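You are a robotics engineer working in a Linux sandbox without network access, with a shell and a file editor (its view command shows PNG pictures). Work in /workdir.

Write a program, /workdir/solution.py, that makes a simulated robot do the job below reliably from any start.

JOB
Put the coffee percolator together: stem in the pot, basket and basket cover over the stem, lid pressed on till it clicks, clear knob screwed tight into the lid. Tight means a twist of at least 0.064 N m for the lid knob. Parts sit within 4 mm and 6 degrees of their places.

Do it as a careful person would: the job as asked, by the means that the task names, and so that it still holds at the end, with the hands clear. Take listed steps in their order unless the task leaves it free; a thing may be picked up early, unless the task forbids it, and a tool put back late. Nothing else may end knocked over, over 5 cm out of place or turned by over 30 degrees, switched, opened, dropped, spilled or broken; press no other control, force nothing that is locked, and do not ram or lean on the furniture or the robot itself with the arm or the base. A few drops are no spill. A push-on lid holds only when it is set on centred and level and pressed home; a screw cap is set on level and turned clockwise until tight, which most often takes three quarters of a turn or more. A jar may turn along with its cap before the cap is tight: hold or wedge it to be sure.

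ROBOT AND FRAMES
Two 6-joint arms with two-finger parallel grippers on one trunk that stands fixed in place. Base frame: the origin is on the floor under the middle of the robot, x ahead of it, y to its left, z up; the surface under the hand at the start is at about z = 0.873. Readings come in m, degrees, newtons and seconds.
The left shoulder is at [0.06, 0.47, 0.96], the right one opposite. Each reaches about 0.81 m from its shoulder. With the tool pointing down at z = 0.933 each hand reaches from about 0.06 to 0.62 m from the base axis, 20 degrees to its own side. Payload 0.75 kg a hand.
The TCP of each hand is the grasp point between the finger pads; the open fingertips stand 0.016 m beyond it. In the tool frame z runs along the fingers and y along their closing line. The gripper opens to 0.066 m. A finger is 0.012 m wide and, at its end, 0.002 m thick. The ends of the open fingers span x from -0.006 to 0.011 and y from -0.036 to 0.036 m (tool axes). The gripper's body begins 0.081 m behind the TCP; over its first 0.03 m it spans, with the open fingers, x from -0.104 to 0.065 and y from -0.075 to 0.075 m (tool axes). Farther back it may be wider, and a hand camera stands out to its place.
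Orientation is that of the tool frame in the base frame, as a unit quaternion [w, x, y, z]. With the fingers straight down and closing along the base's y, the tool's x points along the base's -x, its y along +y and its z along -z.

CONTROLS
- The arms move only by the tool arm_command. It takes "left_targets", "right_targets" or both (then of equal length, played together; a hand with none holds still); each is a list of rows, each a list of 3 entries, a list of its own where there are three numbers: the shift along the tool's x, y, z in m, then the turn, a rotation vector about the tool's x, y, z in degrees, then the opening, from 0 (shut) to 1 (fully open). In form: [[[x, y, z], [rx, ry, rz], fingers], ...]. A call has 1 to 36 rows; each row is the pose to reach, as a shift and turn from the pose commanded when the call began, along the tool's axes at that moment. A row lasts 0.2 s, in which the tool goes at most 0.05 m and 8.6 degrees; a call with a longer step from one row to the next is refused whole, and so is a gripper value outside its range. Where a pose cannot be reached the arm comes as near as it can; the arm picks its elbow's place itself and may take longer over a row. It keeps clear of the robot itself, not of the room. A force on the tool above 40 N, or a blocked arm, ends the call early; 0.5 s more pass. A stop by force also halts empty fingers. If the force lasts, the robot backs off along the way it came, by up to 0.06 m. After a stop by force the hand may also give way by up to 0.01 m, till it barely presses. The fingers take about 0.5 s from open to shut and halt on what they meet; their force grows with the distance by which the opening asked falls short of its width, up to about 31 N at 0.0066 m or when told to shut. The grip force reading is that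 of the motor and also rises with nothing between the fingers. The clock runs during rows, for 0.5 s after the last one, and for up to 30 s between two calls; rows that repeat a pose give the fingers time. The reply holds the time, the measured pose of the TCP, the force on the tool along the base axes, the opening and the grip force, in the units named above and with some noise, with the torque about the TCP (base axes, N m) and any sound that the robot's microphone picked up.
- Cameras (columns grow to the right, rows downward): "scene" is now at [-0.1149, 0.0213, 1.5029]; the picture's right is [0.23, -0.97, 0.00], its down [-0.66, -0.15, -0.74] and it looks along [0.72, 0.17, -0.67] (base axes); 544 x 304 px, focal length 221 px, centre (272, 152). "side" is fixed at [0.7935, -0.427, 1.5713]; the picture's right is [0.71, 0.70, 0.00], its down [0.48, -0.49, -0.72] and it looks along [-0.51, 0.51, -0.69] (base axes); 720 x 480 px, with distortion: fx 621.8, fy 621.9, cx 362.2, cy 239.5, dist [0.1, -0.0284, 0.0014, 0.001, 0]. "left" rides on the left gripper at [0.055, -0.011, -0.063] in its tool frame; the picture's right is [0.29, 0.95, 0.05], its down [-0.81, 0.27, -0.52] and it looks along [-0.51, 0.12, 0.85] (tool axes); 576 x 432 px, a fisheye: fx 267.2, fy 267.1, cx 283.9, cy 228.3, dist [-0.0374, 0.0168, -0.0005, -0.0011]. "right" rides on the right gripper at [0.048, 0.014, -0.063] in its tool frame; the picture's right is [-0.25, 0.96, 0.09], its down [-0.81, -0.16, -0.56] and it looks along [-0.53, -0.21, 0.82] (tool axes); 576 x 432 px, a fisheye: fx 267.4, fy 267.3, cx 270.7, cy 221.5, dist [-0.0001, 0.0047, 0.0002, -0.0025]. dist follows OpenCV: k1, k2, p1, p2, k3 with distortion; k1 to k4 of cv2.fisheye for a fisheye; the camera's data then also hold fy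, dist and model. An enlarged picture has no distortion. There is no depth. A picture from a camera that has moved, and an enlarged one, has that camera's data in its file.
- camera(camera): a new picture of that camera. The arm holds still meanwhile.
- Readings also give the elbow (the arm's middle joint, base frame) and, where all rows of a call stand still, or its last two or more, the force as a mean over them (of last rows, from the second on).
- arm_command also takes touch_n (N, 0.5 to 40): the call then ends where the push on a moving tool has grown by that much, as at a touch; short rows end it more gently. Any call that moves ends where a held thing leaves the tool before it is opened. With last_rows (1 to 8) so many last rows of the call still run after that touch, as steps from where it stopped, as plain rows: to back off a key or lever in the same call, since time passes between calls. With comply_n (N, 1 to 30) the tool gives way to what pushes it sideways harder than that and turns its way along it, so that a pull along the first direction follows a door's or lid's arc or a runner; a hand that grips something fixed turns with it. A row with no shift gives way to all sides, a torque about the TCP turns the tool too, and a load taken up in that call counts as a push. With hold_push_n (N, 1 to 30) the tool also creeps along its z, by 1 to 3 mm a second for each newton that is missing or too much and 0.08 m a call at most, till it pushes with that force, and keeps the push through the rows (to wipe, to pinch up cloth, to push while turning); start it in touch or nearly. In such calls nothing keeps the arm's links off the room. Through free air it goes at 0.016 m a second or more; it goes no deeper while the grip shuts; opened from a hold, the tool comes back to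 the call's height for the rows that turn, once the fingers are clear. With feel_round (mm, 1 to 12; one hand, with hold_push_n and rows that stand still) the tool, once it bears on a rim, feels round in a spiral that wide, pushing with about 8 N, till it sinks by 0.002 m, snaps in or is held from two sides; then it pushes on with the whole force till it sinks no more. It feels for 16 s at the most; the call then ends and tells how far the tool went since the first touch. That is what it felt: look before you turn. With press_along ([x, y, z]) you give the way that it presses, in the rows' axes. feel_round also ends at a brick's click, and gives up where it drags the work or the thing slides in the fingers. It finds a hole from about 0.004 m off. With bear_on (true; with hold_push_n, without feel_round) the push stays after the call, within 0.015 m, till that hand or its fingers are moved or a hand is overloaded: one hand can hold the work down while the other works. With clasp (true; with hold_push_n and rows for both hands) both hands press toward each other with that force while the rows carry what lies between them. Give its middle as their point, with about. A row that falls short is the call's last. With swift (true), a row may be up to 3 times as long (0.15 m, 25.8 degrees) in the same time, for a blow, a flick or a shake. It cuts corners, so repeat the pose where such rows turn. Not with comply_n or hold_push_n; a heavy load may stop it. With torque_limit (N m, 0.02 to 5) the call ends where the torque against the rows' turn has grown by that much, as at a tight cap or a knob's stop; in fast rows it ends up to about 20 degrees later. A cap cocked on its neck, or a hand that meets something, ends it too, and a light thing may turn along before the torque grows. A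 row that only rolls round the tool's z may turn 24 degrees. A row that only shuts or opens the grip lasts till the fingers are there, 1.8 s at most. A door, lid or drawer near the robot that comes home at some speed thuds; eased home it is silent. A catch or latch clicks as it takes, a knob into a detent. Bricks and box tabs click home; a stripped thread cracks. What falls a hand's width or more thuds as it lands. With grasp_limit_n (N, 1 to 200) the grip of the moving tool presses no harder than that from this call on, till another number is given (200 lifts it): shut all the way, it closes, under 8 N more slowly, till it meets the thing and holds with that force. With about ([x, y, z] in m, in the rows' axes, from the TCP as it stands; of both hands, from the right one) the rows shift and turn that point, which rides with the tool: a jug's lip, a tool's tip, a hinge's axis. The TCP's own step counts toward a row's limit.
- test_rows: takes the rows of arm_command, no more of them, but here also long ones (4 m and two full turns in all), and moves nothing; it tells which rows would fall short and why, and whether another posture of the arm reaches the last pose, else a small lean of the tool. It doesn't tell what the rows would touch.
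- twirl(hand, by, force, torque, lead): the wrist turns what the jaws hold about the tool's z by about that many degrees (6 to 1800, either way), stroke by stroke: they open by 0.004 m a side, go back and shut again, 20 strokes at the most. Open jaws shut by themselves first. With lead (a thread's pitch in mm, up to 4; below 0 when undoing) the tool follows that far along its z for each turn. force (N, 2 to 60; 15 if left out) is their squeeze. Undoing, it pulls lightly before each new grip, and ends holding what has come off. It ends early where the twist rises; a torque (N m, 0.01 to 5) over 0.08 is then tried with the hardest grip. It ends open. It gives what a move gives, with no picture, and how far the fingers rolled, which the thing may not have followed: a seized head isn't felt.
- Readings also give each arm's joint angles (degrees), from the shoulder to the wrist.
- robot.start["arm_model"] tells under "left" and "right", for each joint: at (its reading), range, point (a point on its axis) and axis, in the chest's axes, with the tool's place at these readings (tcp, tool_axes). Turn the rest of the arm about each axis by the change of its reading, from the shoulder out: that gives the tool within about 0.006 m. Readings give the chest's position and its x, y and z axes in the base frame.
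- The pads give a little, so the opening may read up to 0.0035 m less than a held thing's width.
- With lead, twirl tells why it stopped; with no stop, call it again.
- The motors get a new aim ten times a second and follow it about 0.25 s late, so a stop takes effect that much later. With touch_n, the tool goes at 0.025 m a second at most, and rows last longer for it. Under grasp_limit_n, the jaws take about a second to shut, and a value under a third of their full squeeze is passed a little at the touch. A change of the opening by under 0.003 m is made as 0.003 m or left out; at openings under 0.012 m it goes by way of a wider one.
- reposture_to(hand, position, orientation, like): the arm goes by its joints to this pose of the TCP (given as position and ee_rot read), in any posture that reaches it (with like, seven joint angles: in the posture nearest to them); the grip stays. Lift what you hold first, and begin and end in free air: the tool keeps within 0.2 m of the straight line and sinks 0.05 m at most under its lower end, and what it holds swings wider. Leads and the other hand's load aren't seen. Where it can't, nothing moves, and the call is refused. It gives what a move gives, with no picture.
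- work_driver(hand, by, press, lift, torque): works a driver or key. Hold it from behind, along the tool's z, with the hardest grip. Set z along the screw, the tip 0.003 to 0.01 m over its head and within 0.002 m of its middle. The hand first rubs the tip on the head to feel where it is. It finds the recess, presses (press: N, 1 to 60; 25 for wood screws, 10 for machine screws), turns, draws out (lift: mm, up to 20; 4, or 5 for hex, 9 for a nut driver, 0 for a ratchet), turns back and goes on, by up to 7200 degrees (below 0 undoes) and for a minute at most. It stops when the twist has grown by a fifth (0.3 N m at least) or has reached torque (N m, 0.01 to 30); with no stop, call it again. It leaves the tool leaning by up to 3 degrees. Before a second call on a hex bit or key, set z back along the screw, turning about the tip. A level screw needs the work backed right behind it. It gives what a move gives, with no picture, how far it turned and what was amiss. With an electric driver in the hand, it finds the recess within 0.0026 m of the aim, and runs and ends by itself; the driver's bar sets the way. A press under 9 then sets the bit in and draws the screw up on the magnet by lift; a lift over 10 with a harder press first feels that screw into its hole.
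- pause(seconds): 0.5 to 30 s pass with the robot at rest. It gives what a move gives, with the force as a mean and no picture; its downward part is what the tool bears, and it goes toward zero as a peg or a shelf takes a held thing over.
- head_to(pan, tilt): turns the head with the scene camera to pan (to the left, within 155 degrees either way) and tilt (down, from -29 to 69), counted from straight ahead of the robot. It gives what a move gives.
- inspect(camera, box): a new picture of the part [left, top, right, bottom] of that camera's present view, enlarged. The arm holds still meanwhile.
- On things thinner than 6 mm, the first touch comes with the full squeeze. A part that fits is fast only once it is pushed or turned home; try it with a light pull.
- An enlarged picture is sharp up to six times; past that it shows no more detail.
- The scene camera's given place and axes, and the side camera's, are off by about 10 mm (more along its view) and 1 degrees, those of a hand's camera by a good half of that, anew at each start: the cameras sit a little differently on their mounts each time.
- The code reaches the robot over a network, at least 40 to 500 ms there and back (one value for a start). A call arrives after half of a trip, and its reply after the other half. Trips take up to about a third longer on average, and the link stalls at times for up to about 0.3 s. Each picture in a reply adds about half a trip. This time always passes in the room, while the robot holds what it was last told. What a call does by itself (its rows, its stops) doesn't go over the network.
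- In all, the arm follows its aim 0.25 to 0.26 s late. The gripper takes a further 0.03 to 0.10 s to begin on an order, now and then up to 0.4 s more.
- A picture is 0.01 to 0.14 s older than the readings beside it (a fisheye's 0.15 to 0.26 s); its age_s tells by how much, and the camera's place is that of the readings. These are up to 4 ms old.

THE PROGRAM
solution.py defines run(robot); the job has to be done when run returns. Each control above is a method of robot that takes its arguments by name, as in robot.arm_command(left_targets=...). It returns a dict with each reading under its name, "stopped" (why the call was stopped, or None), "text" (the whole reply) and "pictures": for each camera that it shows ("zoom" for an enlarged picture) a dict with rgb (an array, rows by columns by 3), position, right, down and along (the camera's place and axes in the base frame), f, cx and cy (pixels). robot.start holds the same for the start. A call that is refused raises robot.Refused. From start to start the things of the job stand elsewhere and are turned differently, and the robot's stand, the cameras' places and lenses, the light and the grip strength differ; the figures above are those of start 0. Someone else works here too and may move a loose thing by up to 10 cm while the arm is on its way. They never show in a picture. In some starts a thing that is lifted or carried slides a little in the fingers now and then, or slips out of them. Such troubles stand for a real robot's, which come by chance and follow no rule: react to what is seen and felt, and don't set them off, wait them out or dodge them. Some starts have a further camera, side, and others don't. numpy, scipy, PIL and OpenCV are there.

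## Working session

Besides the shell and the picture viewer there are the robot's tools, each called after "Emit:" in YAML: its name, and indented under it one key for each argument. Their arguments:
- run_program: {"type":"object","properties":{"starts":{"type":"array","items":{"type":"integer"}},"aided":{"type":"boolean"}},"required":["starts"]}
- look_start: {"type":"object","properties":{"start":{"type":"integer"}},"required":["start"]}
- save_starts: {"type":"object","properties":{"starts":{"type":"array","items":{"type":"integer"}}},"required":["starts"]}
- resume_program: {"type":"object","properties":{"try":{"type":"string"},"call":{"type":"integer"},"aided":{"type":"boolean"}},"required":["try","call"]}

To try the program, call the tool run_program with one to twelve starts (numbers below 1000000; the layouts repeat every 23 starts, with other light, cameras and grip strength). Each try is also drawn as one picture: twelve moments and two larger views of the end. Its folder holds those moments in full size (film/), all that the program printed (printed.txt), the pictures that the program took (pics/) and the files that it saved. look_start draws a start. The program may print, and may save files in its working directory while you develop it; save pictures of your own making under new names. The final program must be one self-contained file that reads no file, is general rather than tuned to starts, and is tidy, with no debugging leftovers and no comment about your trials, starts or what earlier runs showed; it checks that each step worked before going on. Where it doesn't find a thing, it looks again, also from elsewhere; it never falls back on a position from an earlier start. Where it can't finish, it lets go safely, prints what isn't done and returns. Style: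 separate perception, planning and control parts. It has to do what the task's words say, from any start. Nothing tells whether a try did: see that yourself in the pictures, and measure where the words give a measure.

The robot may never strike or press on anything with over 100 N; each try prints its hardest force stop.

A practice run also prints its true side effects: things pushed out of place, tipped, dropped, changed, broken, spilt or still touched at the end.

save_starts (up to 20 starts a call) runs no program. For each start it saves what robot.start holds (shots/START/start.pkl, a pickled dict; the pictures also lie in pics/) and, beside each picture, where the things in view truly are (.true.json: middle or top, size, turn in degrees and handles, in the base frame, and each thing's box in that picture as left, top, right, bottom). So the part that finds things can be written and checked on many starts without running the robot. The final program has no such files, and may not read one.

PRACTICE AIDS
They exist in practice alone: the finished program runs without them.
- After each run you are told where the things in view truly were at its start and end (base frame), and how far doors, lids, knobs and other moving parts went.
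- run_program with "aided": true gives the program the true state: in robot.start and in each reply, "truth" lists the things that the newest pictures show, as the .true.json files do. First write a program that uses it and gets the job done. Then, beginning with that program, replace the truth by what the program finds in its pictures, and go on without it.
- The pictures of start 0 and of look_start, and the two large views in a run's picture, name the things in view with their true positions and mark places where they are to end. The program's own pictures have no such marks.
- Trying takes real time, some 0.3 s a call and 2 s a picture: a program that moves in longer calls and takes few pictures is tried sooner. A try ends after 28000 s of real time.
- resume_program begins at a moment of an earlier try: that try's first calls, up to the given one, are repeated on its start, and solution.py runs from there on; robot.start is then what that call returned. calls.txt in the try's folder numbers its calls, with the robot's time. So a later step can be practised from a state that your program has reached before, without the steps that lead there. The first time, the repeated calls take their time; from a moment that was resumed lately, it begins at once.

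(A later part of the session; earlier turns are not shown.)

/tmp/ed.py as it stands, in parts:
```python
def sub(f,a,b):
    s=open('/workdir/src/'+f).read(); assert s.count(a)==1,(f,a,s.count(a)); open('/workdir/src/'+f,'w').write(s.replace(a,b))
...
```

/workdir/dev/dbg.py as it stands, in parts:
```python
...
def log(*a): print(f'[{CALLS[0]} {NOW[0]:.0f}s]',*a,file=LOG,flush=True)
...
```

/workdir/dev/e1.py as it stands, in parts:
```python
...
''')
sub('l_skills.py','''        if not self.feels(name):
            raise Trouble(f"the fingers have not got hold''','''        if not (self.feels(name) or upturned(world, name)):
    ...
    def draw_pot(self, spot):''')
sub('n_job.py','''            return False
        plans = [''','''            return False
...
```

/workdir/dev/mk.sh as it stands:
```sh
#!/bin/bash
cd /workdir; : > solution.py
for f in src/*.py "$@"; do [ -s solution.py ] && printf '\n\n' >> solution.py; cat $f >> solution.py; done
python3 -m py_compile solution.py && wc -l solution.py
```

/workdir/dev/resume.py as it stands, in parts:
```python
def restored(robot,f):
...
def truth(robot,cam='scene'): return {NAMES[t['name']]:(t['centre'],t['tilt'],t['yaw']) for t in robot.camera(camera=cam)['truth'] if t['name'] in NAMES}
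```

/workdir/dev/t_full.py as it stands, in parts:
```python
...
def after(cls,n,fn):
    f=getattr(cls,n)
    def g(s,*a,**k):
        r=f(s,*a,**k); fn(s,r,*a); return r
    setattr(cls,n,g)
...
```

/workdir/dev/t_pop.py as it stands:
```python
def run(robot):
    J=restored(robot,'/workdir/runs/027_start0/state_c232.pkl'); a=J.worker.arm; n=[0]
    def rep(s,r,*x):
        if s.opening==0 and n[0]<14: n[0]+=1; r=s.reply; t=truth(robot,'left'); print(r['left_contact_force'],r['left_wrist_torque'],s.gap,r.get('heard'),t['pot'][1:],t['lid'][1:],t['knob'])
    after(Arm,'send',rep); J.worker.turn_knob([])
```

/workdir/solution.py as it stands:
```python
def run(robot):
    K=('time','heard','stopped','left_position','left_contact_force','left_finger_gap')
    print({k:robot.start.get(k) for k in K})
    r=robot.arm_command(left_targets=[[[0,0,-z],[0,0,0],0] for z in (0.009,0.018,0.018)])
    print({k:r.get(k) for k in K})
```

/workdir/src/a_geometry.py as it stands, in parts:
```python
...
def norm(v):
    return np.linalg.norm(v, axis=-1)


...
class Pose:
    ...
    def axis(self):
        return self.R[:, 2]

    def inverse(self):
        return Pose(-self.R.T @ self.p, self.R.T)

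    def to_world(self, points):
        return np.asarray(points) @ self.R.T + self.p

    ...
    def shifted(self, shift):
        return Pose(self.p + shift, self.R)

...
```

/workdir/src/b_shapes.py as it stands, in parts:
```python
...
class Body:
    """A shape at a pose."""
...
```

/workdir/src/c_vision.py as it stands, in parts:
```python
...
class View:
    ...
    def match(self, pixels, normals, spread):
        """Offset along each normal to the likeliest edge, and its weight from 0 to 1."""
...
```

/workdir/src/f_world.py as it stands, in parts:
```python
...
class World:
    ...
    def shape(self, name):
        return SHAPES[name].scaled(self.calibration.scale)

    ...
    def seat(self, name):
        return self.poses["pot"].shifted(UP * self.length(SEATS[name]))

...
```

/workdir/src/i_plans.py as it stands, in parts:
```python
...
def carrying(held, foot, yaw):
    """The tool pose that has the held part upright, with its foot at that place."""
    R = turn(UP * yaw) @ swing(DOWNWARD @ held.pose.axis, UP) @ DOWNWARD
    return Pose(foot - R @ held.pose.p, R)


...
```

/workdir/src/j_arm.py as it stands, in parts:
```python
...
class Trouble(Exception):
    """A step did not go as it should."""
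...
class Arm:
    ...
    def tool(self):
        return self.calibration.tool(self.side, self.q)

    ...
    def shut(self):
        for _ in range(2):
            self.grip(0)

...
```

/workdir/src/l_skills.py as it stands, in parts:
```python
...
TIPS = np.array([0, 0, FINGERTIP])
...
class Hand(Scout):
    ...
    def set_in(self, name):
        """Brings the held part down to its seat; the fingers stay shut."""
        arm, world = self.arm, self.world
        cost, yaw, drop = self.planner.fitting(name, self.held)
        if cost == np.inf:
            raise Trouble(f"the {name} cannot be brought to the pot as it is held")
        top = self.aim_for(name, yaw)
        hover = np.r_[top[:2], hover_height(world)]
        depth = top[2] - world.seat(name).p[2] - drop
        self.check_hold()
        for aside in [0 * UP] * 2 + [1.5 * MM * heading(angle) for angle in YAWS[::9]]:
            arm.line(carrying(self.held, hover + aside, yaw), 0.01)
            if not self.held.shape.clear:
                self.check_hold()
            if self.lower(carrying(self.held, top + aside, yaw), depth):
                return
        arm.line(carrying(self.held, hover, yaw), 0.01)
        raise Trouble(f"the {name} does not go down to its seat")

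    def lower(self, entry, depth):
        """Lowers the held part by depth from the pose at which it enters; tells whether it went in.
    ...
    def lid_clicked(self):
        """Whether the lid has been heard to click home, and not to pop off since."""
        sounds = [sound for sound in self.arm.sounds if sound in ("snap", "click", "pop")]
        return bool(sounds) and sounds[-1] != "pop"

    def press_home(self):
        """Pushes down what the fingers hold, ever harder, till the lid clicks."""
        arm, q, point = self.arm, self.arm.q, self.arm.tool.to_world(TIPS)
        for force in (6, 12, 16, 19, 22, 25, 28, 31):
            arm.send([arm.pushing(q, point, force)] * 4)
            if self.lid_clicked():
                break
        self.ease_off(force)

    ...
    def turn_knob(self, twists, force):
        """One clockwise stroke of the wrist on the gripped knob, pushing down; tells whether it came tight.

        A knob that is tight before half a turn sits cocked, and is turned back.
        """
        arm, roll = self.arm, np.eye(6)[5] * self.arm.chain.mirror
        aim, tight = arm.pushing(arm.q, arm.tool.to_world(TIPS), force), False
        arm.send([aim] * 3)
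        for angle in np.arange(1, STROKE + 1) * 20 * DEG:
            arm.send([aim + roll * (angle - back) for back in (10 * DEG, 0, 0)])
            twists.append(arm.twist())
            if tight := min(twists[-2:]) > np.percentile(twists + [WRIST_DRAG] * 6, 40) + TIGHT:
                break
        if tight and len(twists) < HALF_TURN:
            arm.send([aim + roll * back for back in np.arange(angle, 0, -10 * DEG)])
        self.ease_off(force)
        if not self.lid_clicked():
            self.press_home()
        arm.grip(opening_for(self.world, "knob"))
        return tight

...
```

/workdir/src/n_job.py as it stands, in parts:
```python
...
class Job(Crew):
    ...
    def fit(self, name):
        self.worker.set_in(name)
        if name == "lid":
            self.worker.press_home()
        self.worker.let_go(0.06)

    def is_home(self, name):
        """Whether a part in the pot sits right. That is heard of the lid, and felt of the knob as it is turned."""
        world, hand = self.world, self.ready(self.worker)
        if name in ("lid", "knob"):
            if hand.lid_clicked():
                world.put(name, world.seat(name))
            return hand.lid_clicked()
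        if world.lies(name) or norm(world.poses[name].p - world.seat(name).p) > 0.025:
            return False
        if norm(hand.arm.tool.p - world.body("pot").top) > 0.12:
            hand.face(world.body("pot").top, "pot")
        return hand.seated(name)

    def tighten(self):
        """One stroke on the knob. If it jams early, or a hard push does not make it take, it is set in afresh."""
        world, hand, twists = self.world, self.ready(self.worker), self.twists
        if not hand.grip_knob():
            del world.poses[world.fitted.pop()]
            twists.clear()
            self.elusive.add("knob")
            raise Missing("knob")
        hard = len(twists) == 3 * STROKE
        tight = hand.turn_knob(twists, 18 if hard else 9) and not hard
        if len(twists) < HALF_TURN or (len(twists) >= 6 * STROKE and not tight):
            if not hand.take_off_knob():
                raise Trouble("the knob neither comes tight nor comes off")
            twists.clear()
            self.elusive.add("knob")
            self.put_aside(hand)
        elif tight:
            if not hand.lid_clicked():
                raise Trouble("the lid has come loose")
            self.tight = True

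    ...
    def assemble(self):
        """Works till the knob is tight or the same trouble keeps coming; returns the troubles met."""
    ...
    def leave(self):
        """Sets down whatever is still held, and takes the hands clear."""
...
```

```bash
cd /workdir/dev && cat resume.py ed.py && python3 - <<'E'
from ed import sub
sub('l_skills.py','''        """Brings the held part down to its seat; the fingers stay shut."""
''','''        """Brings the held part down to its seat; the fingers stay shut.

        A knob that has loosened the lid is not raised again, since the lid would come along.
        """
''')
sub('l_skills.py','''            if self.lower(carrying(self.held, top + aside, yaw), depth):
''','''            if self.lower(carrying(self.held, top + aside, yaw), depth) or self.lid_loosened():
''')
sub('l_skills.py','''    def press_home(self):
''','''    def lid_loosened(self):
        return "lid" in self.world.fitted and not self.lid_clicked()

    def press_home(self):
''')
sub('l_skills.py','''        if not self.lid_clicked():
            self.press_home()
''','''        if self.lid_loosened():
            self.press_home()
''')
sub('n_job.py','''        if name == "lid":
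            self.worker.press_home()
''','''        if name == "lid" or self.worker.lid_loosened():
            self.worker.press_home()
''')
sub('n_job.py','''            if hand.lid_clicked():
                world.put(name, world.seat(name))
            return hand.lid_clicked()
''','''            if home := name == "knob" or hand.lid_clicked():
                world.put(name, world.seat(name))
            return home
''')
sub('n_job.py','''            if not hand.lid_clicked():
                raise Trouble("the lid has come loose")
''','''            if hand.lid_loosened():
                raise Trouble("the lid has come loose")
''')
E
cd .. && diff -r src snap/src_final4; ls runs/080_start257/state*; grep -h '!! ' runs/0[3-7]*/log.txt | sed 's/.*!! //' | sort | uniq -c | sort -rn | head; grep -l '!! pop' runs/*/log.txt
```

```text
def restored(robot,f):
    D=pickle.load(open(f,'rb')); robot.start={**D['start'],**{k:v for k,v in robot.start.items() if k!='pictures'},'pictures':{}}
    r=robot.pause(seconds=0.5); robot.start.update({k:v for k,v in r.items() if k!='pictures'}); CALLS[0]=D['calls']+1
    J=Job(Counting(robot)); c,W=J.calibration,J.world; c.state,c.covariance=D['state'].copy(),D['cov']
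    c.prior=c.state.copy(); c.SPREAD=np.where(np.diag(D['cov'])**.5<0.98*c.SPREAD,0.02*c.SPREAD,c.SPREAD)
    W.poses={k:Pose(*v) for k,v in D['poses'].items()}; W.fitted=list(D['fitted']); W.handle=D['handle']; W.worktop=Worktop.__new__(Worktop); W.worktop.__dict__=D['top']
    for h,k in zip(J.hands,D['calibrated']): h.calibrated=k
    J.surveyed=J.head_view=True
    return J
def truth(robot,cam='scene'): return {NAMES[t['name']]:(t['centre'],t['tilt'],t['yaw']) for t in robot.camera(camera=cam)['truth'] if t['name'] in NAMES}
def sub(f,a,b):
    s=open('/workdir/src/'+f).read(); assert s.count(a)==1,(f,a,s.count(a)); open('/workdir/src/'+f,'w').write(s.replace(a,b))
def between(f,a,b,new):
    "replaces from the start of a up to the start of b (or the end)"
    s=open('/workdir/src/'+f).read(); assert s.count(a)==1,(f,a,s.count(a)); i=s.index(a); j=s.index(b,i+1) if b else len(s)
    open('/workdir/src/'+f,'w').write(s[:i]+new+s[j:])
diff -r src/l_skills.py snap/src_final4/l_skills.py
138,141c138
<         """Brings the held part down to its seat; the fingers stay shut.
< 
<         A knob that has loosened the lid is not raised again, since the lid would come along.
<         """
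---
>         """Brings the held part down to its seat; the fingers stay shut."""
154c151
<             if self.lower(carrying(self.held, top + aside, yaw), depth) or self.lid_loosened():
---
>             if self.lower(carrying(self.held, top + aside, yaw), depth):
186,188d182
<     def lid_loosened(self):
<         return "lid" in self.world.fitted and not self.lid_clicked()
< 
249c243
<         if self.lid_loosened():
---
>         if not self.lid_clicked():
diff -r src/n_job.py snap/src_final4/n_job.py
92c92
<         if name == "lid" or self.worker.lid_loosened():
---
>         if name == "lid":
100c100
<             if home := name == "knob" or hand.lid_clicked():
---
>             if hand.lid_clicked():
102c102
<             return home
---
>             return hand.lid_clicked()
126c126
<             if hand.lid_loosened():
---
>             if not hand.lid_clicked():
runs/080_start257/state_c045.pkl
runs/080_start257/state_c075.pkl
runs/080_start257/state_c077.pkl
runs/080_start257/state_c101.pkl
runs/080_start257/state_c103.pkl
runs/080_start257/state_c124.pkl
runs/080_start257/state_c126.pkl
runs/080_start257/state_c142.pkl
runs/080_start257/state_c179.pkl
runs/080_start257/state_c206.pkl
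runs/080_start257/state_c230.pkl
runs/080_start257/state_survey.pkl
    138 snap None
      8 thud None
      7 thud, thud None
      5 None stopped in row 5 (left hand): the held thing left the tool; the commanded pose is now the measured one
      4 None stopped in row 6 (left hand): the held thing left the tool; the commanded pose is now the measured one
      1 thud stopped in row 9 (left hand): the held thing left the tool; the commanded pose is now the measured one
      1 thud stopped in row 36 (left hand): the held thing left the tool; the commanded pose is now the measured one
      1 thud stopped in row 18 (left hand): the held thing left the tool; the commanded pose is now the measured one
      1 thud stopped in row 15 (left hand): the held thing left the tool; the commanded pose is now the measured one
      1 None stopped in row 6 (right hand): the held thing left the tool; the commanded pose is now the measured one
runs/027_start0/log.txt
```

```bash
cd /workdir && sed -n '1,/^after(Job/p' dev/t_full.py > dev/t_pop.py && cat >> dev/t_pop.py <<'E'
def run(robot):
    J=restored(robot,'/workdir/runs/080_start257/state_c179.pkl'); J.moved=['pot','pot']; H=J.worker; W=J.world
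    H.arm.sounds[:]=['snap','pop']; H.arm.opening=0; del W.poses['knob']
    if 'lid' not in W.fitted: W.fitted.append('lid')
    log('tool',H.arm.tool.p/MM,'seat',W.seat('knob').p/MM)
    H.load='knob'; H.held=Body(W.shape('knob'),H.arm.tool.inverse()@W.seat('knob').shifted(UP*4*MM))
    H.set_in=lambda n:H.__dict__.pop('set_in')
    t=J.assemble(); J.leave(); log('END',t,J.tight)
E
dev/mk.sh dev/dbg.py dev/resume.py dev/t_pop.py
```

```text
2725 solution.py
```

Emit:
resume_program:
  try: "073_start257"
  call: 192

```text
start 257: the program ran to its end; ended at 503 s after 85 calls; force stops 0; side effects: none; picture: runs/082_start257/film.png
truly, at the start (base frame, m): percolator pot middle [0.513, 0.063, 0.941], turned -94.0 degrees; percolator stem middle [0.324, 0.269, 0.945], turned 164.0 degrees; percolator basket middle [0.456, 0.29, 0.896], turned -93.0 degrees; basket cover middle [0.37, 0.173, 0.884], turned -68.0 degrees; percolator lid middle [0.382, -0.037, 0.89], turned 97.0 degrees; lid knob middle [0.307, 0.115, 0.888], turned -174.0 degrees; dial middle [0.609, 0.268, 0.922], turned to 0.0 degrees (shut 0.0, open 355.0); kitchen timer middle [0.609, 0.268, 0.891], turned -82.0 degrees; enamel mug middle [0.571, -0.268, 0.912], turned 158.0 degrees; enamel mug middle [0.638, -0.42, 0.912], turned -127.0 degrees; utensil drawer middle [0.434, 0.053, 0.744], slid to 0.0 (shut 0.0, open 0.36); salt shaker middle [0.694, 0.234, 0.915], turned -35.0 degrees
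truly, at the end (base frame, m): percolator pot middle [0.421, 0.201, 0.941], turned -132.0 degrees; percolator stem middle [0.43, 0.21, 0.949], turned 17.0 degrees; basket cover middle [0.429, 0.21, 0.991], turned -17.0 degrees; percolator lid middle [0.429, 0.211, 1.017], turned 81.0 degrees; lid knob middle [0.429, 0.211, 1.041], turned -75.0 degrees; enamel mug middle [0.571, -0.268, 0.912], turned 158.0 degrees; dial middle [0.609, 0.268, 0.922], turned to 0.0 degrees (shut 0.0, open 355.0); kitchen timer middle [0.609, 0.268, 0.891], turned -82.0 degrees; enamel mug middle [0.638, -0.42, 0.912], turned -127.0 degrees
truly, parts that move: dial turns from 0 (shut) to 355 (open) degrees: 0 at the start, 0 to 0 on the way, 0 at the end; utensil drawer slides from 0 (shut) to 360 (open) mm: 0 at the start, 0 to 0 on the way, 0 at the end
```

```bash
cd /workdir && cut -c1-170 runs/082_start257/log.txt
```

```text
[183 0s] tool [ 429.2  209.9 1059.4] seat [ 425.8  211.3 1030.5]
[183 0s] PRESS_HOME left
[192 381s] LET_GO left
[196 392s]   v1 lid sc 0.76 sh 0.97 lk 1.35 r10 d [ 1.5 -0.  -0.3] tilt [-0.   0.1]
[202 400s]   settle [-0.9 -0.7  0.2]
[204 402s] TURN_KNOB left 9
[222 426s] PRESS_HOME left
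[231 439s] !! snap None
[232 440s]   twists False 16 [8, 13, 13, 10, 11, 6, 10, 11, 11, 11, 14, 10, 3, 9, 7, 8]
[236 460s]   v2 lid sc 0.73 sh 0.93 lk 1.29 r10 d [0.2 1.2 0. ] tilt [ 0.1 -0. ]
[239 464s]   settle [ 0.3 -0.1 -0.5]
[241 467s] TURN_KNOB left 9
[260 491s]   twists True 32 [10, 11, 10, 7, 9, 10, 6, 5, 9, 9, 9, 11, 14, 17, 34, 28]
[264 503s] END [] True
```

```bash
cd /workdir && sed -n '1,/H.load=/p' dev/t_pop.py > dev/t_pop2.py && cat >> dev/t_pop2.py <<'E'
    def show(tag):
        T=truth(robot,'left'); a=H.arm
        log(tag,'tool',a.tool.to_world(TIPS)/MM,'ax',a.tool.axis[:2]/DEG,'F',a.reply['left_contact_force'],'gap %.1f'%(a.gap/MM),{k:(np.round(np.array(v[0])/MM,1).tolist(),v[1]) for k,v in T.items() if k in('lid','knob','pot')})
    show('start')
    after(Arm,'send',lambda s,r,*a:show('sent'))
    H.press_home(); H.press_home()
E
dev/mk.sh dev/dbg.py dev/resume.py dev/t_pop2.py; python3 - <<'E'
import glob,re,collections
C=collections.Counter()
for f in sorted(glob.glob('/workdir/runs/0[4-7]*/log.txt')):
    n=None
    for l in open(f):
        c=int(re.match(r'\[(\d+)',l)[1]) if l.startswith('[') else 0
        if 'PRESS_HOME' in l: n=c
        elif n is not None:
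            C[(c-n) if 'snap' in l else 'none']+=1; n=None
print(C)
E
```

```text
2729 solution.py
Counter({3: 86, 4: 7, 2: 7})
```

Emit:
resume_program:
  try: "073_start257"
  call: 192
  aided: true

```text
start 257: the program ran to its end; ended at 399 s after 41 calls; force stops 0; side effects: perc lid is still touched; perc knob is still touched; picture: runs/083_start257/film.png
truly, at the start (base frame, m): percolator pot middle [0.513, 0.063, 0.941], turned -94.0 degrees; percolator stem middle [0.324, 0.269, 0.945], turned 164.0 degrees; percolator basket middle [0.456, 0.29, 0.896], turned -93.0 degrees; basket cover middle [0.37, 0.173, 0.884], turned -68.0 degrees; percolator lid middle [0.382, -0.037, 0.89], turned 97.0 degrees; lid knob middle [0.307, 0.115, 0.888], turned -174.0 degrees; dial middle [0.609, 0.268, 0.922], turned to 0.0 degrees (shut 0.0, open 355.0); kitchen timer middle [0.609, 0.268, 0.891], turned -82.0 degrees; enamel mug middle [0.571, -0.268, 0.912], turned 158.0 degrees; enamel mug middle [0.638, -0.42, 0.912], turned -127.0 degrees; utensil drawer middle [0.434, 0.053, 0.744], slid to 0.0 (shut 0.0, open 0.36); salt shaker middle [0.694, 0.234, 0.915], turned -35.0 degrees
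truly, at the end (base frame, m): percolator pot middle [0.428, 0.196, 0.941], turned -95.0 degrees; percolator stem middle [0.43, 0.209, 0.949], turned 54.0 degrees; basket cover middle [0.43, 0.209, 0.991], turned 20.0 degrees; percolator lid middle [0.428, 0.209, 1.017], turned 118.0 degrees; lid knob middle [0.428, 0.21, 1.046], turned -155.0 degrees; dial middle [0.609, 0.268, 0.922], turned to 0.0 degrees (shut 0.0, open 355.0); kitchen timer middle [0.609, 0.268, 0.891], turned -82.0 degrees; salt shaker middle [0.694, 0.234, 0.915], turned -35.0 degrees; dish brush middle [0.641, 0.373, 0.893], turned 3.0 degrees; utensil drawer middle [0.434, 0.053, 0.744], slid to 0.0 (shut 0.0, open 0.36); cereal bowl middle [0.743, 0.123, 0.91], turned -119.0 degrees; tea bag middle [0.582, -0.113, 0.877]; enamel mug middle [0.571, -0.268, 0.912], turned 158.0 degrees; enamel mug middle [0.638, -0.42, 0.912], turned -127.0 degrees
truly, parts that move: dial turns from 0 (shut) to 355 (open) degrees: 0 at the start, 0 to 0 on the way, 0 at the end; utensil drawer slides from 0 (shut) to 360 (open) mm: 0 at the start, 0 to 0 on the way, 0 at the end
```

```bash
cd /workdir && cut -c1-230 runs/083_start257/log.txt
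```

```text
[183 0s] tool [ 429.2  209.9 1059.4] seat [ 425.8  211.3 1030.5]
[183 0s] start tool [ 429.8  209.5 1041.9] ax [ 2.  -1.1] F [6.7, -3.8, 6.4] gap 29.4 {'pot': ([430.0, 196.0, 941.0], 0), 'lid': ([430.0, 208.0, 1019.0], 1), 'knob': ([430.0, 208.0, 1048.0], 1)}
[183 0s] PRESS_HOME left
[184 370s] sent tool [ 429.8  209.6 1041. ] ax [ 2.2 -1.2] F [5.0, -2.2, 9.9] gap 29.4 {'pot': ([430.0, 196.0, 941.0], 0), 'lid': ([430.0, 208.0, 1018.0], 1), 'knob': ([430.0, 208.0, 1047.0], 1)}
[185 372s] sent tool [ 429.6  209.7 1040.7] ax [ 2.2 -1.3] F [4.5, -1.2, 13.8] gap 29.4 {'pot': ([430.0, 196.0, 941.0], 0), 'lid': ([430.0, 208.0, 1018.0], 1), 'knob': ([430.0, 208.0, 1047.0], 1)}
[186 373s] sent tool [ 429.4  210.2 1039.6] ax [ 2.1 -1.1] F [5.4, -1.7, 17.9] gap 29.4 {'pot': ([430.0, 196.0, 941.0], 0), 'lid': ([430.0, 209.0, 1017.0], 0), 'knob': ([430.0, 209.0, 1046.0], 0)}
[187 375s] sent tool [ 429.7  210.2 1039.4] ax [ 2.2 -1.2] F [7.1, -2.5, 23.7] gap 29.4 {'pot': ([430.0, 196.0, 941.0], 0), 'lid': ([430.0, 209.0, 1017.0], 0), 'knob': ([430.0, 209.0, 1046.0], 0)}
[188 377s] sent tool [ 429.6  210.3 1039.3] ax [ 2.1 -1.2] F [1.8, -0.3, 22.1] gap 29.4 {'pot': ([429.0, 196.0, 941.0], 0), 'lid': ([430.0, 209.0, 1017.0], 0), 'knob': ([430.0, 209.0, 1046.0], 0)}
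[189 378s] sent tool [ 429.3  210.5 1037.6] ax [ 1.8 -1. ] F [0.0, 1.5, 23.7] gap 29.4 {'pot': ([429.0, 196.0, 941.0], 0), 'lid': ([430.0, 209.0, 1017.0], 0), 'knob': ([429.0, 209.0, 1046.0], 0)}
[190 380s] sent tool [ 428.8  210.5 1036.9] ax [ 1.7 -0.9] F [5.0, -1.7, 28.5] gap 29.4 {'pot': ([429.0, 196.0, 941.0], 0), 'lid': ([429.0, 209.0, 1017.0], 0), 'knob': ([429.0, 209.0, 1046.0], 0)}
[191 382s] sent tool [ 428.4  210.9 1032. ] ax [ 1.  -0.4] F [0.4, 1.1, 25.8] gap 29.3 {'pot': ([429.0, 196.0, 941.0], 0), 'lid': ([429.0, 209.0, 1017.0], 0), 'knob': ([429.0, 209.0, 1046.0], 0)}
[192 384s] sent tool [ 428.1  210.8 1032.5] ax [ 1.3 -0.6] F [4.5, -2.5, 3.4] gap 29.1 {'pot': ([429.0, 196.0, 941.0], 0), 'lid': ([429.0, 209.0, 1017.0], 0), 'knob': ([429.0, 209.0, 1046.0], 0)}
[192 384s] PRESS_HOME left
[193 385s] sent tool [ 428.1  210.8 1032.5] ax [ 1.6 -0.8] F [7.6, -3.4, 10.7] gap 29.1 {'pot': ([429.0, 196.0, 941.0], 0), 'lid': ([429.0, 209.0, 1017.0], 0), 'knob': ([429.0, 209.0, 1046.0], 0)}
[194 387s] sent tool [ 428.1  210.8 1032.3] ax [ 1.6 -0.8] F [5.7, -1.3, 12.6] gap 29.1 {'pot': ([429.0, 196.0, 941.0], 0), 'lid': ([429.0, 209.0, 1017.0], 0), 'knob': ([429.0, 209.0, 1046.0], 0)}
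[195 388s] sent tool [ 428.   210.9 1032.3] ax [ 1.6 -0.8] F [-1.0, 1.6, 16.5] gap 29.1 {'pot': ([429.0, 196.0, 941.0], 0), 'lid': ([429.0, 209.0, 1017.0], 0), 'knob': ([429.0, 209.0, 1046.0], 0)}
[196 390s] sent tool [ 428.1  211.  1032.3] ax [ 1.6 -0.8] F [4.5, -3.1, 23.1] gap 29.1 {'pot': ([429.0, 196.0, 941.0], 0), 'lid': ([429.0, 209.0, 1017.0], 0), 'knob': ([429.0, 209.0, 1046.0], 0)}
[197 392s] sent tool [ 427.8  211.1 1032.2] ax [ 1.5 -0.8] F [-1.7, 1.2, 22.3] gap 29.1 {'pot': ([429.0, 196.0, 941.0], 0), 'lid': ([429.0, 209.0, 1017.0], 0), 'knob': ([429.0, 209.0, 1046.0], 0)}
[198 394s] sent tool [ 427.8  211.1 1032.1] ax [ 1.5 -0.8] F [2.5, -1.5, 27.9] gap 29.1 {'pot': ([429.0, 196.0, 941.0], 0), 'lid': ([429.0, 209.0, 1017.0], 0), 'knob': ([429.0, 209.0, 1046.0], 0)}
[199 395s] sent tool [ 427.7  211.4 1031.7] ax [ 1.4 -0.7] F [-1.7, 2.3, 28.5] gap 29.1 {'pot': ([428.0, 196.0, 941.0], 0), 'lid': ([429.0, 209.0, 1017.0], 0), 'knob': ([429.0, 209.0, 1046.0], 0)}
[200 397s] !! snap None
[200 397s] sent tool [ 427.8  211.4 1031.7] ax [ 1.4 -0.7] F [3.3, -1.6, 34.7] gap 29.1 {'pot': ([428.0, 196.0, 941.0], 0), 'lid': ([429.0, 209.0, 1017.0], 0), 'knob': ([429.0, 209.0, 1046.0], 0)}
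[201 399s] sent tool [ 427.1  211.4 1032.2] ax [ 1.6 -0.9] F [0.3, 1.6, 1.1] gap 29.1 {'pot': ([428.0, 196.0, 941.0], 0), 'lid': ([428.0, 209.0, 1017.0], 0), 'knob': ([428.0, 210.0, 1046.0], 0)}
```

```bash
cd /workdir/dev && python3 - <<'E'
from ed import sub
sub('l_skills.py','''        """Pushes down what the fingers hold, ever harder, till the lid clicks."""
        arm, q, point = self.arm, self.arm.q, self.arm.tool.to_world(TIPS)
        for force in (6, 12, 16, 19, 22, 25, 28, 31):
''','''        """Pushes down what the fingers hold, ever harder and following them if they slide, till the lid clicks."""
        arm, q, point = self.arm, self.arm.q, self.arm.tool.to_world(TIPS)
        for force in (6, 12, 16, 19, 22, 25, 28, 31, 33):
            if norm(arm.tool.to_world(TIPS) - point) > 4 * MM:
                q, point = arm.q, arm.tool.to_world(TIPS)
''')
E
cd .. && awk 'length>115{print FILENAME": "FNR}' src/*.py; dev/mk.sh dev/dbg.py dev/resume.py dev/t_pop.py
```

```text
2727 solution.py
```

Emit:
resume_program:
  try: "073_start257"
  call: 192

```text
start 257: the program ran to its end; ended at 487 s after 73 calls; force stops 0; side effects: none; picture: runs/084_start257/film.png
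truly, at the start (base frame, m): percolator pot middle [0.513, 0.063, 0.941], turned -94.0 degrees; percolator stem middle [0.324, 0.269, 0.945], turned 164.0 degrees; percolator basket middle [0.456, 0.29, 0.896], turned -93.0 degrees; basket cover middle [0.37, 0.173, 0.884], turned -68.0 degrees; percolator lid middle [0.382, -0.037, 0.89], turned 97.0 degrees; lid knob middle [0.307, 0.115, 0.888], turned -174.0 degrees; dial middle [0.609, 0.268, 0.922], turned to 0.0 degrees (shut 0.0, open 355.0); kitchen timer middle [0.609, 0.268, 0.891], turned -82.0 degrees; enamel mug middle [0.571, -0.268, 0.912], turned 158.0 degrees; enamel mug middle [0.638, -0.42, 0.912], turned -127.0 degrees; utensil drawer middle [0.434, 0.053, 0.744], slid to 0.0 (shut 0.0, open 0.36); salt shaker middle [0.694, 0.234, 0.915], turned -35.0 degrees
truly, at the end (base frame, m): percolator pot middle [0.419, 0.204, 0.941], turned -131.0 degrees; percolator stem middle [0.428, 0.213, 0.949], turned 18.0 degrees; basket cover middle [0.428, 0.213, 0.991], turned -16.0 degrees; percolator lid middle [0.428, 0.214, 1.017], turned 81.0 degrees; lid knob middle [0.428, 0.214, 1.041], turned -75.0 degrees; enamel mug middle [0.571, -0.268, 0.912], turned 158.0 degrees; dial middle [0.609, 0.268, 0.922], turned to 0.0 degrees (shut 0.0, open 355.0); kitchen timer middle [0.609, 0.268, 0.891], turned -82.0 degrees; enamel mug middle [0.638, -0.42, 0.912], turned -127.0 degrees
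truly, parts that move: dial turns from 0 (shut) to 355 (open) degrees: 0 at the start, 0 to 0 on the way, 0 at the end; utensil drawer slides from 0 (shut) to 360 (open) mm: 0 at the start, 0 to 0 on the way, 0 at the end
```

```bash
cd /workdir && cut -c1-170 runs/084_start257/log.txt
```

```text
[183 0s] tool [ 429.2  209.9 1059.4] seat [ 425.8  211.3 1030.5]
[183 0s] PRESS_HOME left
[190 378s] !! snap None
[191 380s] LET_GO left
[195 391s]   v1 lid sc 0.79 sh 0.97 lk 1.40 r10 d [ 2.1 -0.2 -0. ] tilt [0.2 0. ]
[196 393s]   settle [ 0.2 -0.1 -1. ]
[198 396s] TURN_KNOB left 9
[217 420s]   twists False 16 [4, 8, 10, 8, 14, 8, 10, 10, 8, 9, 12, 11, 6, 9, 12, 9]
[221 440s]   v2 lid sc 0.73 sh 0.92 lk 1.30 r10 d [-0.8  1.2 -0.4] tilt [0.2 0.4]
[227 447s]   settle [ 1.3 -0.9  0.1]
[229 450s] TURN_KNOB left 9
[248 475s]   twists True 32 [8, 10, 8, 6, 8, 15, 9, 10, 10, 11, 11, 7, 8, 17, 31, 26]
[252 487s] END [] True
```

```bash
cd /workdir && dev/mk.sh && cp solution.py snap/solution_final5.py && cp -r src snap/src_final5 && md5sum solution.py && (python3 -m pyflakes solution.py 2>&1 | head -5); grep -n "open(\|pickle\|truth\|imwrite\|print(" solution.py
```

```text
2633 solution.py
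eb434449613c21626a418f4e7714c0ef  solution.py
python3.13: No module named pyflakes
987:    def footprint(self, name):
994:        discs = self.footprint(name)
2633:        print("Not done:", "; ".join([*undone, "the knob is not screwed tight", *troubles[-1:]]))
```

Emit:
run_program:
  starts: [268,269,270,271,272,273,274,275,276,277,278,279]

```text
start 268: the program ran to its end; ended at 605 s after 307 calls; force stops 0; side effects: none; picture: runs/085_start268/film.png
truly, at the start (base frame, m): percolator pot middle [0.59, 0.018, 0.944], turned -24.0 degrees; percolator stem middle [0.379, 0.158, 0.948], turned -89.0 degrees; percolator basket middle [0.483, 0.263, 0.898], turned -80.0 degrees; basket cover middle [0.396, 0.061, 0.886], turned 73.0 degrees; percolator lid middle [0.45, -0.245, 0.893], turned 68.0 degrees; lid knob middle [0.384, -0.036, 0.89], turned -172.0 degrees
truly, at the end (base frame, m): percolator pot middle [0.429, 0.204, 0.944], turned -44.0 degrees; percolator stem middle [0.42, 0.214, 0.951], turned -112.0 degrees; percolator basket middle [0.42, 0.215, 0.966], turned 26.0 degrees; basket cover middle [0.42, 0.215, 0.994], turned 51.0 degrees; percolator lid middle [0.419, 0.213, 1.02], turned 25.0 degrees; lid knob middle [0.419, 0.213, 1.044], turned 91.0 degrees; enamel mug middle [0.594, -0.38, 0.918], turned -167.0 degrees
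truly, parts that move: dial turns from 0 (shut) to 355 (open) degrees: 0 at the start, 0 to 0 on the way, 0 at the end; utensil drawer slides from 0 (shut) to 360 (open) mm: 0 at the start, 0 to 0 on the way, 0 at the end

start 269: the program ran to its end; ended at 426 s after 237 calls; force stops 0; side effects: none; picture: runs/085_start269/film.png
truly, at the start (base frame, m): percolator pot middle [0.54, 0.197, 0.928], turned -9.0 degrees; percolator stem middle [0.361, 0.329, 0.932], turned -126.0 degrees; percolator basket middle [0.457, 0.056, 0.884], turned -43.0 degrees; basket cover middle [0.363, 0.191, 0.871], turned 138.0 degrees; percolator lid middle [0.492, 0.316, 0.878], turned 109.0 degrees; lid knob middle [0.585, 0.029, 0.876], turned -131.0 degrees; dial middle [0.618, 0.382, 0.909], turned to 0.0 degrees (shut 0.0, open 355.0); kitchen timer middle [0.618, 0.382, 0.879], turned -76.0 degrees; wooden spoon middle [0.334, 0.196, 0.708], turned -75.0 degrees
truly, at the end (base frame, m): percolator pot middle [0.412, 0.183, 0.928], turned -52.0 degrees; percolator stem middle [0.404, 0.193, 0.936], turned -167.0 degrees; percolator basket middle [0.404, 0.193, 0.95], turned -95.0 degrees; basket cover middle [0.404, 0.193, 0.978], turned 105.0 degrees; percolator lid middle [0.405, 0.193, 1.004], turned 47.0 degrees; lid knob middle [0.405, 0.193, 1.027], turned 88.0 degrees; dial middle [0.618, 0.382, 0.909], turned to 0.0 degrees (shut 0.0, open 355.0); kitchen timer middle [0.618, 0.382, 0.879], turned -76.0 degrees
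truly, parts that move: dial turns from 0 (shut) to 355 (open) degrees: 0 at the start, 0 to 0 on the way, 0 at the end; utensil drawer slides from 0 (shut) to 360 (open) mm: 66.1 at the start, 66.1 to 66.1 on the way, 66.1 at the end

start 270: the program ran to its end; ended at 475 s after 238 calls; force stops 0; side effects: none; picture: runs/085_start270/film.png
truly, at the start (base frame, m): percolator pot middle [0.465, 0.137, 0.94], turned -56.0 degrees; percolator stem middle [0.273, 0.356, 0.944], turned 99.0 degrees; percolator basket middle [0.465, 0.377, 0.893], turned 106.0 degrees; basket cover middle [0.334, 0.138, 0.88], turned -85.0 degrees; percolator lid middle [0.453, -0.095, 0.887], turned -117.0 degrees; lid knob middle [0.364, 0.033, 0.885], turned -130.0 degrees; dial middle [0.591, 0.406, 0.918], turned to 0.0 degrees (shut 0.0, open 355.0)
truly, at the end (base frame, m): percolator pot middle [0.436, 0.223, 0.94], turned -65.0 degrees; percolator stem middle [0.43, 0.234, 0.948], turned -29.0 degrees; percolator basket middle [0.431, 0.234, 0.963], turned 32.0 degrees; basket cover middle [0.431, 0.234, 0.991], turned -73.0 degrees; percolator lid middle [0.43, 0.235, 1.019], turned -101.0 degrees; lid knob middle [0.43, 0.235, 1.044], turned 149.0 degrees; dial middle [0.591, 0.406, 0.918], turned to 0.0 degrees (shut 0.0, open 355.0); kitchen timer middle [0.591, 0.406, 0.887], turned -34.0 degrees; pepper shaker middle [0.639, 0.457, 0.912], turned -75.0 degrees; dish brush middle [0.586, 0.502, 0.89], turned 15.0 degrees
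truly, parts that move: dial turns from 0 (shut) to 355 (open) degrees: 0 at the start, 0 to 0 on the way, 0 at the end; utensil drawer slides from 0 (shut) to 360 (open) mm: 0 at the start, 0 to 0 on the way, 0 at the end

start 271: the program ran to its end; ended at 568 s after 235 calls; force stops 0; side effects: none; picture: runs/085_start271/film.png
truly, at the start (base frame, m): percolator pot middle [0.497, 0.078, 0.926], turned -74.0 degrees; percolator stem middle [0.342, 0.259, 0.93], turned 69.0 degrees; percolator basket middle [0.441, 0.278, 0.882], turned -16.0 degrees; basket cover middle [0.373, 0.153, 0.869], turned -92.0 degrees; percolator lid middle [0.461, -0.08, 0.876], turned -111.0 degrees; lid knob middle [0.341, 0.037, 0.874], turned 86.0 degrees; dial middle [0.626, 0.249, 0.908], turned to 0.0 degrees (shut 0.0, open 355.0); tea bag middle [0.592, -0.162, 0.863]; kitchen timer middle [0.626, 0.249, 0.877], turned -50.0 degrees; utensil drawer middle [0.453, 0.011, 0.73], slid to 0.0 (shut 0.0, open 0.36); tea bag middle [0.589, -0.227, 0.863]
truly, at the end (base frame, m): percolator pot middle [0.403, 0.173, 0.926], turned -101.0 degrees; percolator stem middle [0.406, 0.186, 0.933], turned 12.0 degrees; percolator basket middle [0.406, 0.186, 0.947], turned -85.0 degrees; basket cover middle [0.406, 0.186, 0.975], turned -81.0 degrees; percolator lid middle [0.405, 0.186, 1.0], turned -106.0 degrees; lid knob middle [0.405, 0.186, 1.023], turned 178.0 degrees; enamel mug middle [0.62, -0.321, 0.901], turned 152.0 degrees; enamel mug middle [0.633, -0.472, 0.901], turned -130.0 degrees; dial middle [0.626, 0.249, 0.908], turned to 0.0 degrees (shut 0.0, open 355.0)
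truly, parts that move: dial turns from 0 (shut) to 355 (open) degrees: 0 at the start, 0 to 0 on the way, 0 at the end; utensil drawer slides from 0 (shut) to 360 (open) mm: 0 at the start, 0 to 0 on the way, 0 at the end; spray bottle trigger turns from 0 (shut) to 20 (open) degrees: -0 at the start, -0 to -0 on the way, -0 at the end

start 272: the program ran to its end; ended at 621 s after 284 calls; force stops 0; side effects: none; picture: runs/085_start272/film.png
truly, at the start (base frame, m): percolator pot middle [0.575, 0.068, 0.945], turned -166.0 degrees; percolator stem middle [0.403, 0.252, 0.949], turned -94.0 degrees; percolator basket middle [0.532, 0.216, 0.899], turned 80.0 degrees; basket cover middle [0.392, 0.117, 0.887], turned 70.0 degrees; percolator lid middle [0.505, -0.178, 0.893], turned -126.0 degrees; lid knob middle [0.399, 0.016, 0.891], turned -4.0 degrees; utensil drawer middle [0.438, 0.005, 0.747], slid to 0.0679 (shut 0.0, open 0.36); dial middle [0.661, 0.237, 0.925], turned to 0.0 degrees (shut 0.0, open 355.0); tea strainer middle [0.392, -0.181, 0.74], turned -76.0 degrees
truly, at the end (base frame, m): percolator pot middle [0.413, 0.211, 0.945], turned 149.0 degrees; percolator stem middle [0.425, 0.204, 0.953], turned -176.0 degrees; percolator basket middle [0.425, 0.204, 0.967], turned 50.0 degrees; basket cover middle [0.425, 0.203, 0.995], turned 72.0 degrees; percolator lid middle [0.424, 0.204, 1.022], turned -115.0 degrees; lid knob middle [0.424, 0.204, 1.046], turned -164.0 degrees
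truly, parts that move: utensil drawer slides from 0 (shut) to 360 (open) mm: 67.9 at the start, 67.9 to 67.9 on the way, 67.9 at the end; dial turns from 0 (shut) to 355 (open) degrees: 0 at the start, 0 to 0 on the way, 0 at the end

start 273: the program ran to its end; ended at 624 s after 306 calls; force stops 0; side effects: none; picture: runs/085_start273/film.png
truly, at the start (base frame, m): percolator pot middle [0.556, -0.002, 0.936], turned -83.0 degrees; percolator stem middle [0.441, 0.132, 0.94], turned -109.0 degrees; percolator basket middle [0.543, 0.203, 0.892], turned -17.0 degrees; basket cover middle [0.41, 0.027, 0.88], turned -5.0 degrees; percolator lid middle [0.44, -0.221, 0.886], turned 36.0 degrees; lid knob middle [0.466, -0.134, 0.884], turned 41.0 degrees
truly, at the end (base frame, m): percolator pot middle [0.445, 0.177, 0.936], turned -110.0 degrees; percolator stem middle [0.45, 0.188, 0.943], turned -142.0 degrees; percolator basket middle [0.45, 0.188, 0.957], turned -26.0 degrees; basket cover middle [0.45, 0.188, 0.984], turned -19.0 degrees; percolator lid middle [0.449, 0.188, 1.01], turned 51.0 degrees; lid knob middle [0.449, 0.188, 1.033], turned -175.0 degrees; enamel mug middle [0.589, -0.459, 0.909], turned 149.0 degrees; tea bag middle [0.625, -0.334, 0.874]
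truly, parts that move: dial turns from 0 (shut) to 355 (open) degrees: 0 at the start, 0 to 0 on the way, 0 at the end; utensil drawer slides from 0 (shut) to 360 (open) mm: 0 at the start, 0 to 0 on the way, 0 at the end

start 274: the program ran to its end; ended at 738 s after 306 calls; force stops 0; side effects: none; picture: runs/085_start274/film.png
truly, at the start (base frame, m): percolator pot middle [0.421, 0.043, 0.947], turned 99.0 degrees; percolator stem middle [0.312, 0.018, 0.951], turned -31.0 degrees; percolator basket middle [0.361, -0.139, 0.901], turned 179.0 degrees; basket cover middle [0.328, 0.188, 0.888], turned -93.0 degrees; percolator lid middle [0.457, 0.198, 0.895], turned 35.0 degrees; lid knob middle [0.539, -0.015, 0.893], turned 86.0 degrees; dial middle [0.621, 0.183, 0.926], turned to 0.0 degrees (shut 0.0, open 355.0); tea bag middle [0.547, -0.199, 0.882]; kitchen timer middle [0.621, 0.183, 0.896], turned -92.0 degrees; tea bag middle [0.54, -0.264, 0.882]; utensil drawer middle [0.417, -0.019, 0.749], slid to 0.0 (shut 0.0, open 0.36); salt shaker middle [0.659, 0.114, 0.923], turned -51.0 degrees
truly, at the end (base frame, m): percolator pot middle [0.323, 0.109, 0.947], turned 57.0 degrees; percolator stem middle [0.315, 0.098, 0.954], turned -88.0 degrees; percolator basket middle [0.315, 0.098, 0.969], turned 141.0 degrees; basket cover middle [0.316, 0.098, 0.997], turned 126.0 degrees; percolator lid middle [0.316, 0.099, 1.024], turned -28.0 degrees; lid knob middle [0.316, 0.099, 1.048], turned 177.0 degrees; tea bag middle [0.54, -0.264, 0.882]; enamel mug middle [0.572, -0.511, 0.917], turned -133.0 degrees; tea bag middle [0.547, -0.199, 0.882]; enamel mug middle [0.624, -0.388, 0.917], turned -164.0 degrees
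truly, parts that move: dial turns from 0 (shut) to 355 (open) degrees: 0 at the start, 0 to 0 on the way, 0 at the end; utensil drawer slides from 0 (shut) to 360 (open) mm: 0 at the start, 0 to 0 on the way, 0 at the end

start 275: the program ran to its end; ended at 641 s after 315 calls; force stops 0; side effects: none; picture: runs/085_start275/film.png
truly, at the start (base frame, m): percolator pot middle [0.532, -0.007, 0.939], turned 30.0 degrees; percolator stem middle [0.428, 0.218, 0.942], turned -114.0 degrees; percolator basket middle [0.561, 0.216, 0.893], turned 69.0 degrees; basket cover middle [0.407, 0.113, 0.881], turned -17.0 degrees; percolator lid middle [0.439, -0.178, 0.887], turned -24.0 degrees; lid knob middle [0.338, -0.1, 0.885], turned -43.0 degrees; tea bag middle [0.599, -0.231, 0.874]; tea bag middle [0.584, -0.294, 0.874]
truly, at the end (base frame, m): percolator pot middle [0.456, 0.189, 0.939], turned 2.0 degrees; percolator stem middle [0.443, 0.187, 0.946], turned -178.0 degrees; percolator basket middle [0.442, 0.188, 0.961], turned 63.0 degrees; basket cover middle [0.443, 0.188, 0.988], turned -72.0 degrees; percolator lid middle [0.443, 0.188, 1.015], turned -26.0 degrees; lid knob middle [0.443, 0.188, 1.039], turned 150.0 degrees; enamel mug middle [0.583, -0.543, 0.908], turned -141.0 degrees; tea bag middle [0.584, -0.294, 0.874]; enamel mug middle [0.617, -0.421, 0.908], turned 129.0 degrees
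truly, parts that move: dial turns from 0 (shut) to 355 (open) degrees: 0 at the start, 0 to 0 on the way, 0 at the end; utensil drawer slides from 0 (shut) to 360 (open) mm: 0 at the start, 0 to 0 on the way, 0 at the end

start 276: the program ran to its end; ended at 518 s after 276 calls; force stops 0; side effects: none; picture: runs/085_start276/film.png
truly, at the start (base frame, m): percolator pot middle [0.541, 0.065, 0.941], turned -45.0 degrees; percolator stem middle [0.358, 0.275, 0.945], turned -163.0 degrees; percolator basket middle [0.449, -0.141, 0.896], turned 26.0 degrees; basket cover middle [0.395, 0.148, 0.883], turned -98.0 degrees; percolator lid middle [0.489, 0.288, 0.89], turned -48.0 degrees; lid knob middle [0.339, 0.007, 0.888], turned 55.0 degrees; tea bag middle [0.582, -0.167, 0.877]; utensil drawer middle [0.419, 0.024, 0.744], slid to 0.0425 (shut 0.0, open 0.36); tea bag middle [0.572, -0.231, 0.877]; tea strainer middle [0.342, -0.152, 0.735], turned -86.0 degrees; wooden spoon middle [0.343, 0.15, 0.72], turned -94.0 degrees; dial middle [0.667, 0.213, 0.921], turned to 0.0 degrees (shut 0.0, open 355.0)
truly, at the end (base frame, m): percolator pot middle [0.402, 0.163, 0.941], turned -73.0 degrees; percolator stem middle [0.399, 0.173, 0.949], turned -180.0 degrees; percolator basket middle [0.399, 0.173, 0.963], turned 52.0 degrees; basket cover middle [0.399, 0.173, 0.991], turned -126.0 degrees; percolator lid middle [0.399, 0.175, 1.018], turned -96.0 degrees; lid knob middle [0.399, 0.175, 1.042], turned -83.0 degrees; enamel mug middle [0.551, -0.372, 0.912], turned 152.0 degrees; enamel mug middle [0.599, -0.527, 0.912], turned -112.0 degrees; tea bag middle [0.572, -0.231, 0.877]
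truly, parts that move: utensil drawer slides from 0 (shut) to 360 (open) mm: 42.5 at the start, 42.5 to 42.5 on the way, 42.5 at the end; dial turns from 0 (shut) to 355 (open) degrees: 0 at the start, 0 to 0 on the way, 0 at the end

start 277: the program ran to its end; ended at 624 s after 317 calls; force stops 0; side effects: none; picture: runs/085_start277/film.png
truly, at the start (base frame, m): percolator pot middle [0.497, 0.04, 0.939], turned -78.0 degrees; percolator stem middle [0.366, 0.245, 0.943], turned 49.0 degrees; percolator basket middle [0.499, 0.213, 0.892], turned -107.0 degrees; basket cover middle [0.381, 0.106, 0.879], turned -98.0 degrees; percolator lid middle [0.474, -0.181, 0.886], turned 72.0 degrees; lid knob middle [0.341, -0.021, 0.884], turned 35.0 degrees; tea bag middle [0.596, -0.203, 0.872]; tea bag middle [0.587, -0.267, 0.872]; utensil drawer middle [0.472, -0.019, 0.739], slid to 0.0 (shut 0.0, open 0.36); dial middle [0.644, 0.181, 0.917], turned to 0.0 degrees (shut 0.0, open 355.0)
truly, at the end (base frame, m): percolator pot middle [0.392, 0.167, 0.939], turned -100.0 degrees; percolator stem middle [0.395, 0.181, 0.947], turned 55.0 degrees; percolator basket middle [0.395, 0.181, 0.962], turned -97.0 degrees; basket cover middle [0.395, 0.181, 0.99], turned -81.0 degrees; percolator lid middle [0.394, 0.18, 1.017], turned 108.0 degrees; lid knob middle [0.394, 0.18, 1.042], turned -146.0 degrees; tea bag middle [0.587, -0.267, 0.872]; enamel mug middle [0.61, -0.515, 0.906], turned -135.0 degrees; enamel mug middle [0.645, -0.355, 0.906], turned 107.0 degrees
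truly, parts that move: utensil drawer slides from 0 (shut) to 360 (open) mm: 0 at the start, 0 to 0 on the way, 0 at the end; dial turns from 0 (shut) to 355 (open) degrees: 0 at the start, 0 to 0 on the way, 0 at the end

start 278: the program ran to its end; ended at 879 s after 363 calls; force stops 0; side effects: none; picture: runs/085_start278/film.png
truly, at the start (base frame, m): percolator pot middle [0.553, 0.04, 0.932], turned -3.0 degrees; percolator stem middle [0.405, -0.035, 0.936], turned 153.0 degrees; percolator basket middle [0.446, -0.172, 0.885], turned -169.0 degrees; basket cover middle [0.54, 0.166, 0.872], turned 134.0 degrees; percolator lid middle [0.389, 0.167, 0.879], turned -94.0 degrees; lid knob middle [0.435, 0.05, 0.876], turned 48.0 degrees; tea bag middle [0.579, -0.207, 0.865]; tea strainer middle [0.353, -0.186, 0.726], turned -88.0 degrees; tea bag middle [0.567, -0.271, 0.865]; wooden spoon middle [0.366, 0.115, 0.709], turned -96.0 degrees; utensil drawer middle [0.437, -0.013, 0.732], slid to 0.0278 (shut 0.0, open 0.36)
truly, at the end (base frame, m): percolator pot middle [0.504, 0.244, 0.932], turned -22.0 degrees; percolator stem middle [0.493, 0.249, 0.94], turned 161.0 degrees; percolator basket middle [0.493, 0.249, 0.955], turned -87.0 degrees; basket cover middle [0.493, 0.249, 0.983], turned -9.0 degrees; percolator lid middle [0.492, 0.249, 1.011], turned -91.0 degrees; lid knob middle [0.492, 0.249, 1.036], turned -89.0 degrees; enamel mug middle [0.563, -0.356, 0.899], turned 128.0 degrees; tea bag middle [0.567, -0.271, 0.865]; enamel mug middle [0.598, -0.53, 0.899], turned -155.0 degrees
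truly, parts that move: utensil drawer slides from 0 (shut) to 360 (open) mm: 27.8 at the start, 27.8 to 27.8 on the way, 27.8 at the end; dial turns from 0 (shut) to 355 (open) degrees: 0 at the start, 0 to 0 on the way, 0 at the end

start 279: the program ran to its end; ended at 694 s after 297 calls; force stops 0; side effects: none; picture: runs/085_start279/film.png
truly, at the start (base frame, m): percolator pot middle [0.577, -0.025, 0.932], turned -55.0 degrees; percolator stem middle [0.398, 0.201, 0.936], turned -91.0 degrees; percolator basket middle [0.434, -0.217, 0.886], turned 180.0 degrees; basket cover middle [0.416, 0.069, 0.873], turned 126.0 degrees; percolator lid middle [0.52, 0.132, 0.88], turned -54.0 degrees; lid knob middle [0.408, -0.025, 0.878], turned 103.0 degrees; wooden spoon middle [0.353, 0.057, 0.71], turned -94.0 degrees; utensil drawer middle [0.429, -0.069, 0.734], slid to 0.0525 (shut 0.0, open 0.36); tea strainer middle [0.352, -0.245, 0.725], turned -86.0 degrees
truly, at the end (base frame, m): percolator pot middle [0.411, 0.155, 0.932], turned -80.0 degrees; percolator stem middle [0.408, 0.168, 0.94], turned -91.0 degrees; percolator basket middle [0.408, 0.167, 0.955], turned -136.0 degrees; basket cover middle [0.408, 0.167, 0.983], turned 118.0 degrees; percolator lid middle [0.408, 0.168, 1.01], turned -37.0 degrees; lid knob middle [0.408, 0.168, 1.035], turned 1.0 degrees; enamel mug middle [0.576, -0.415, 0.903], turned 127.0 degrees; tea bag middle [0.593, -0.325, 0.866]
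truly, parts that move: utensil drawer slides from 0 (shut) to 360 (open) mm: 52.5 at the start, 52.5 to 52.5 on the way, 52.5 at the end; dial turns from 0 (shut) to 355 (open) degrees: 0 at the start, 0 to 0 on the way, 0 at the end
```

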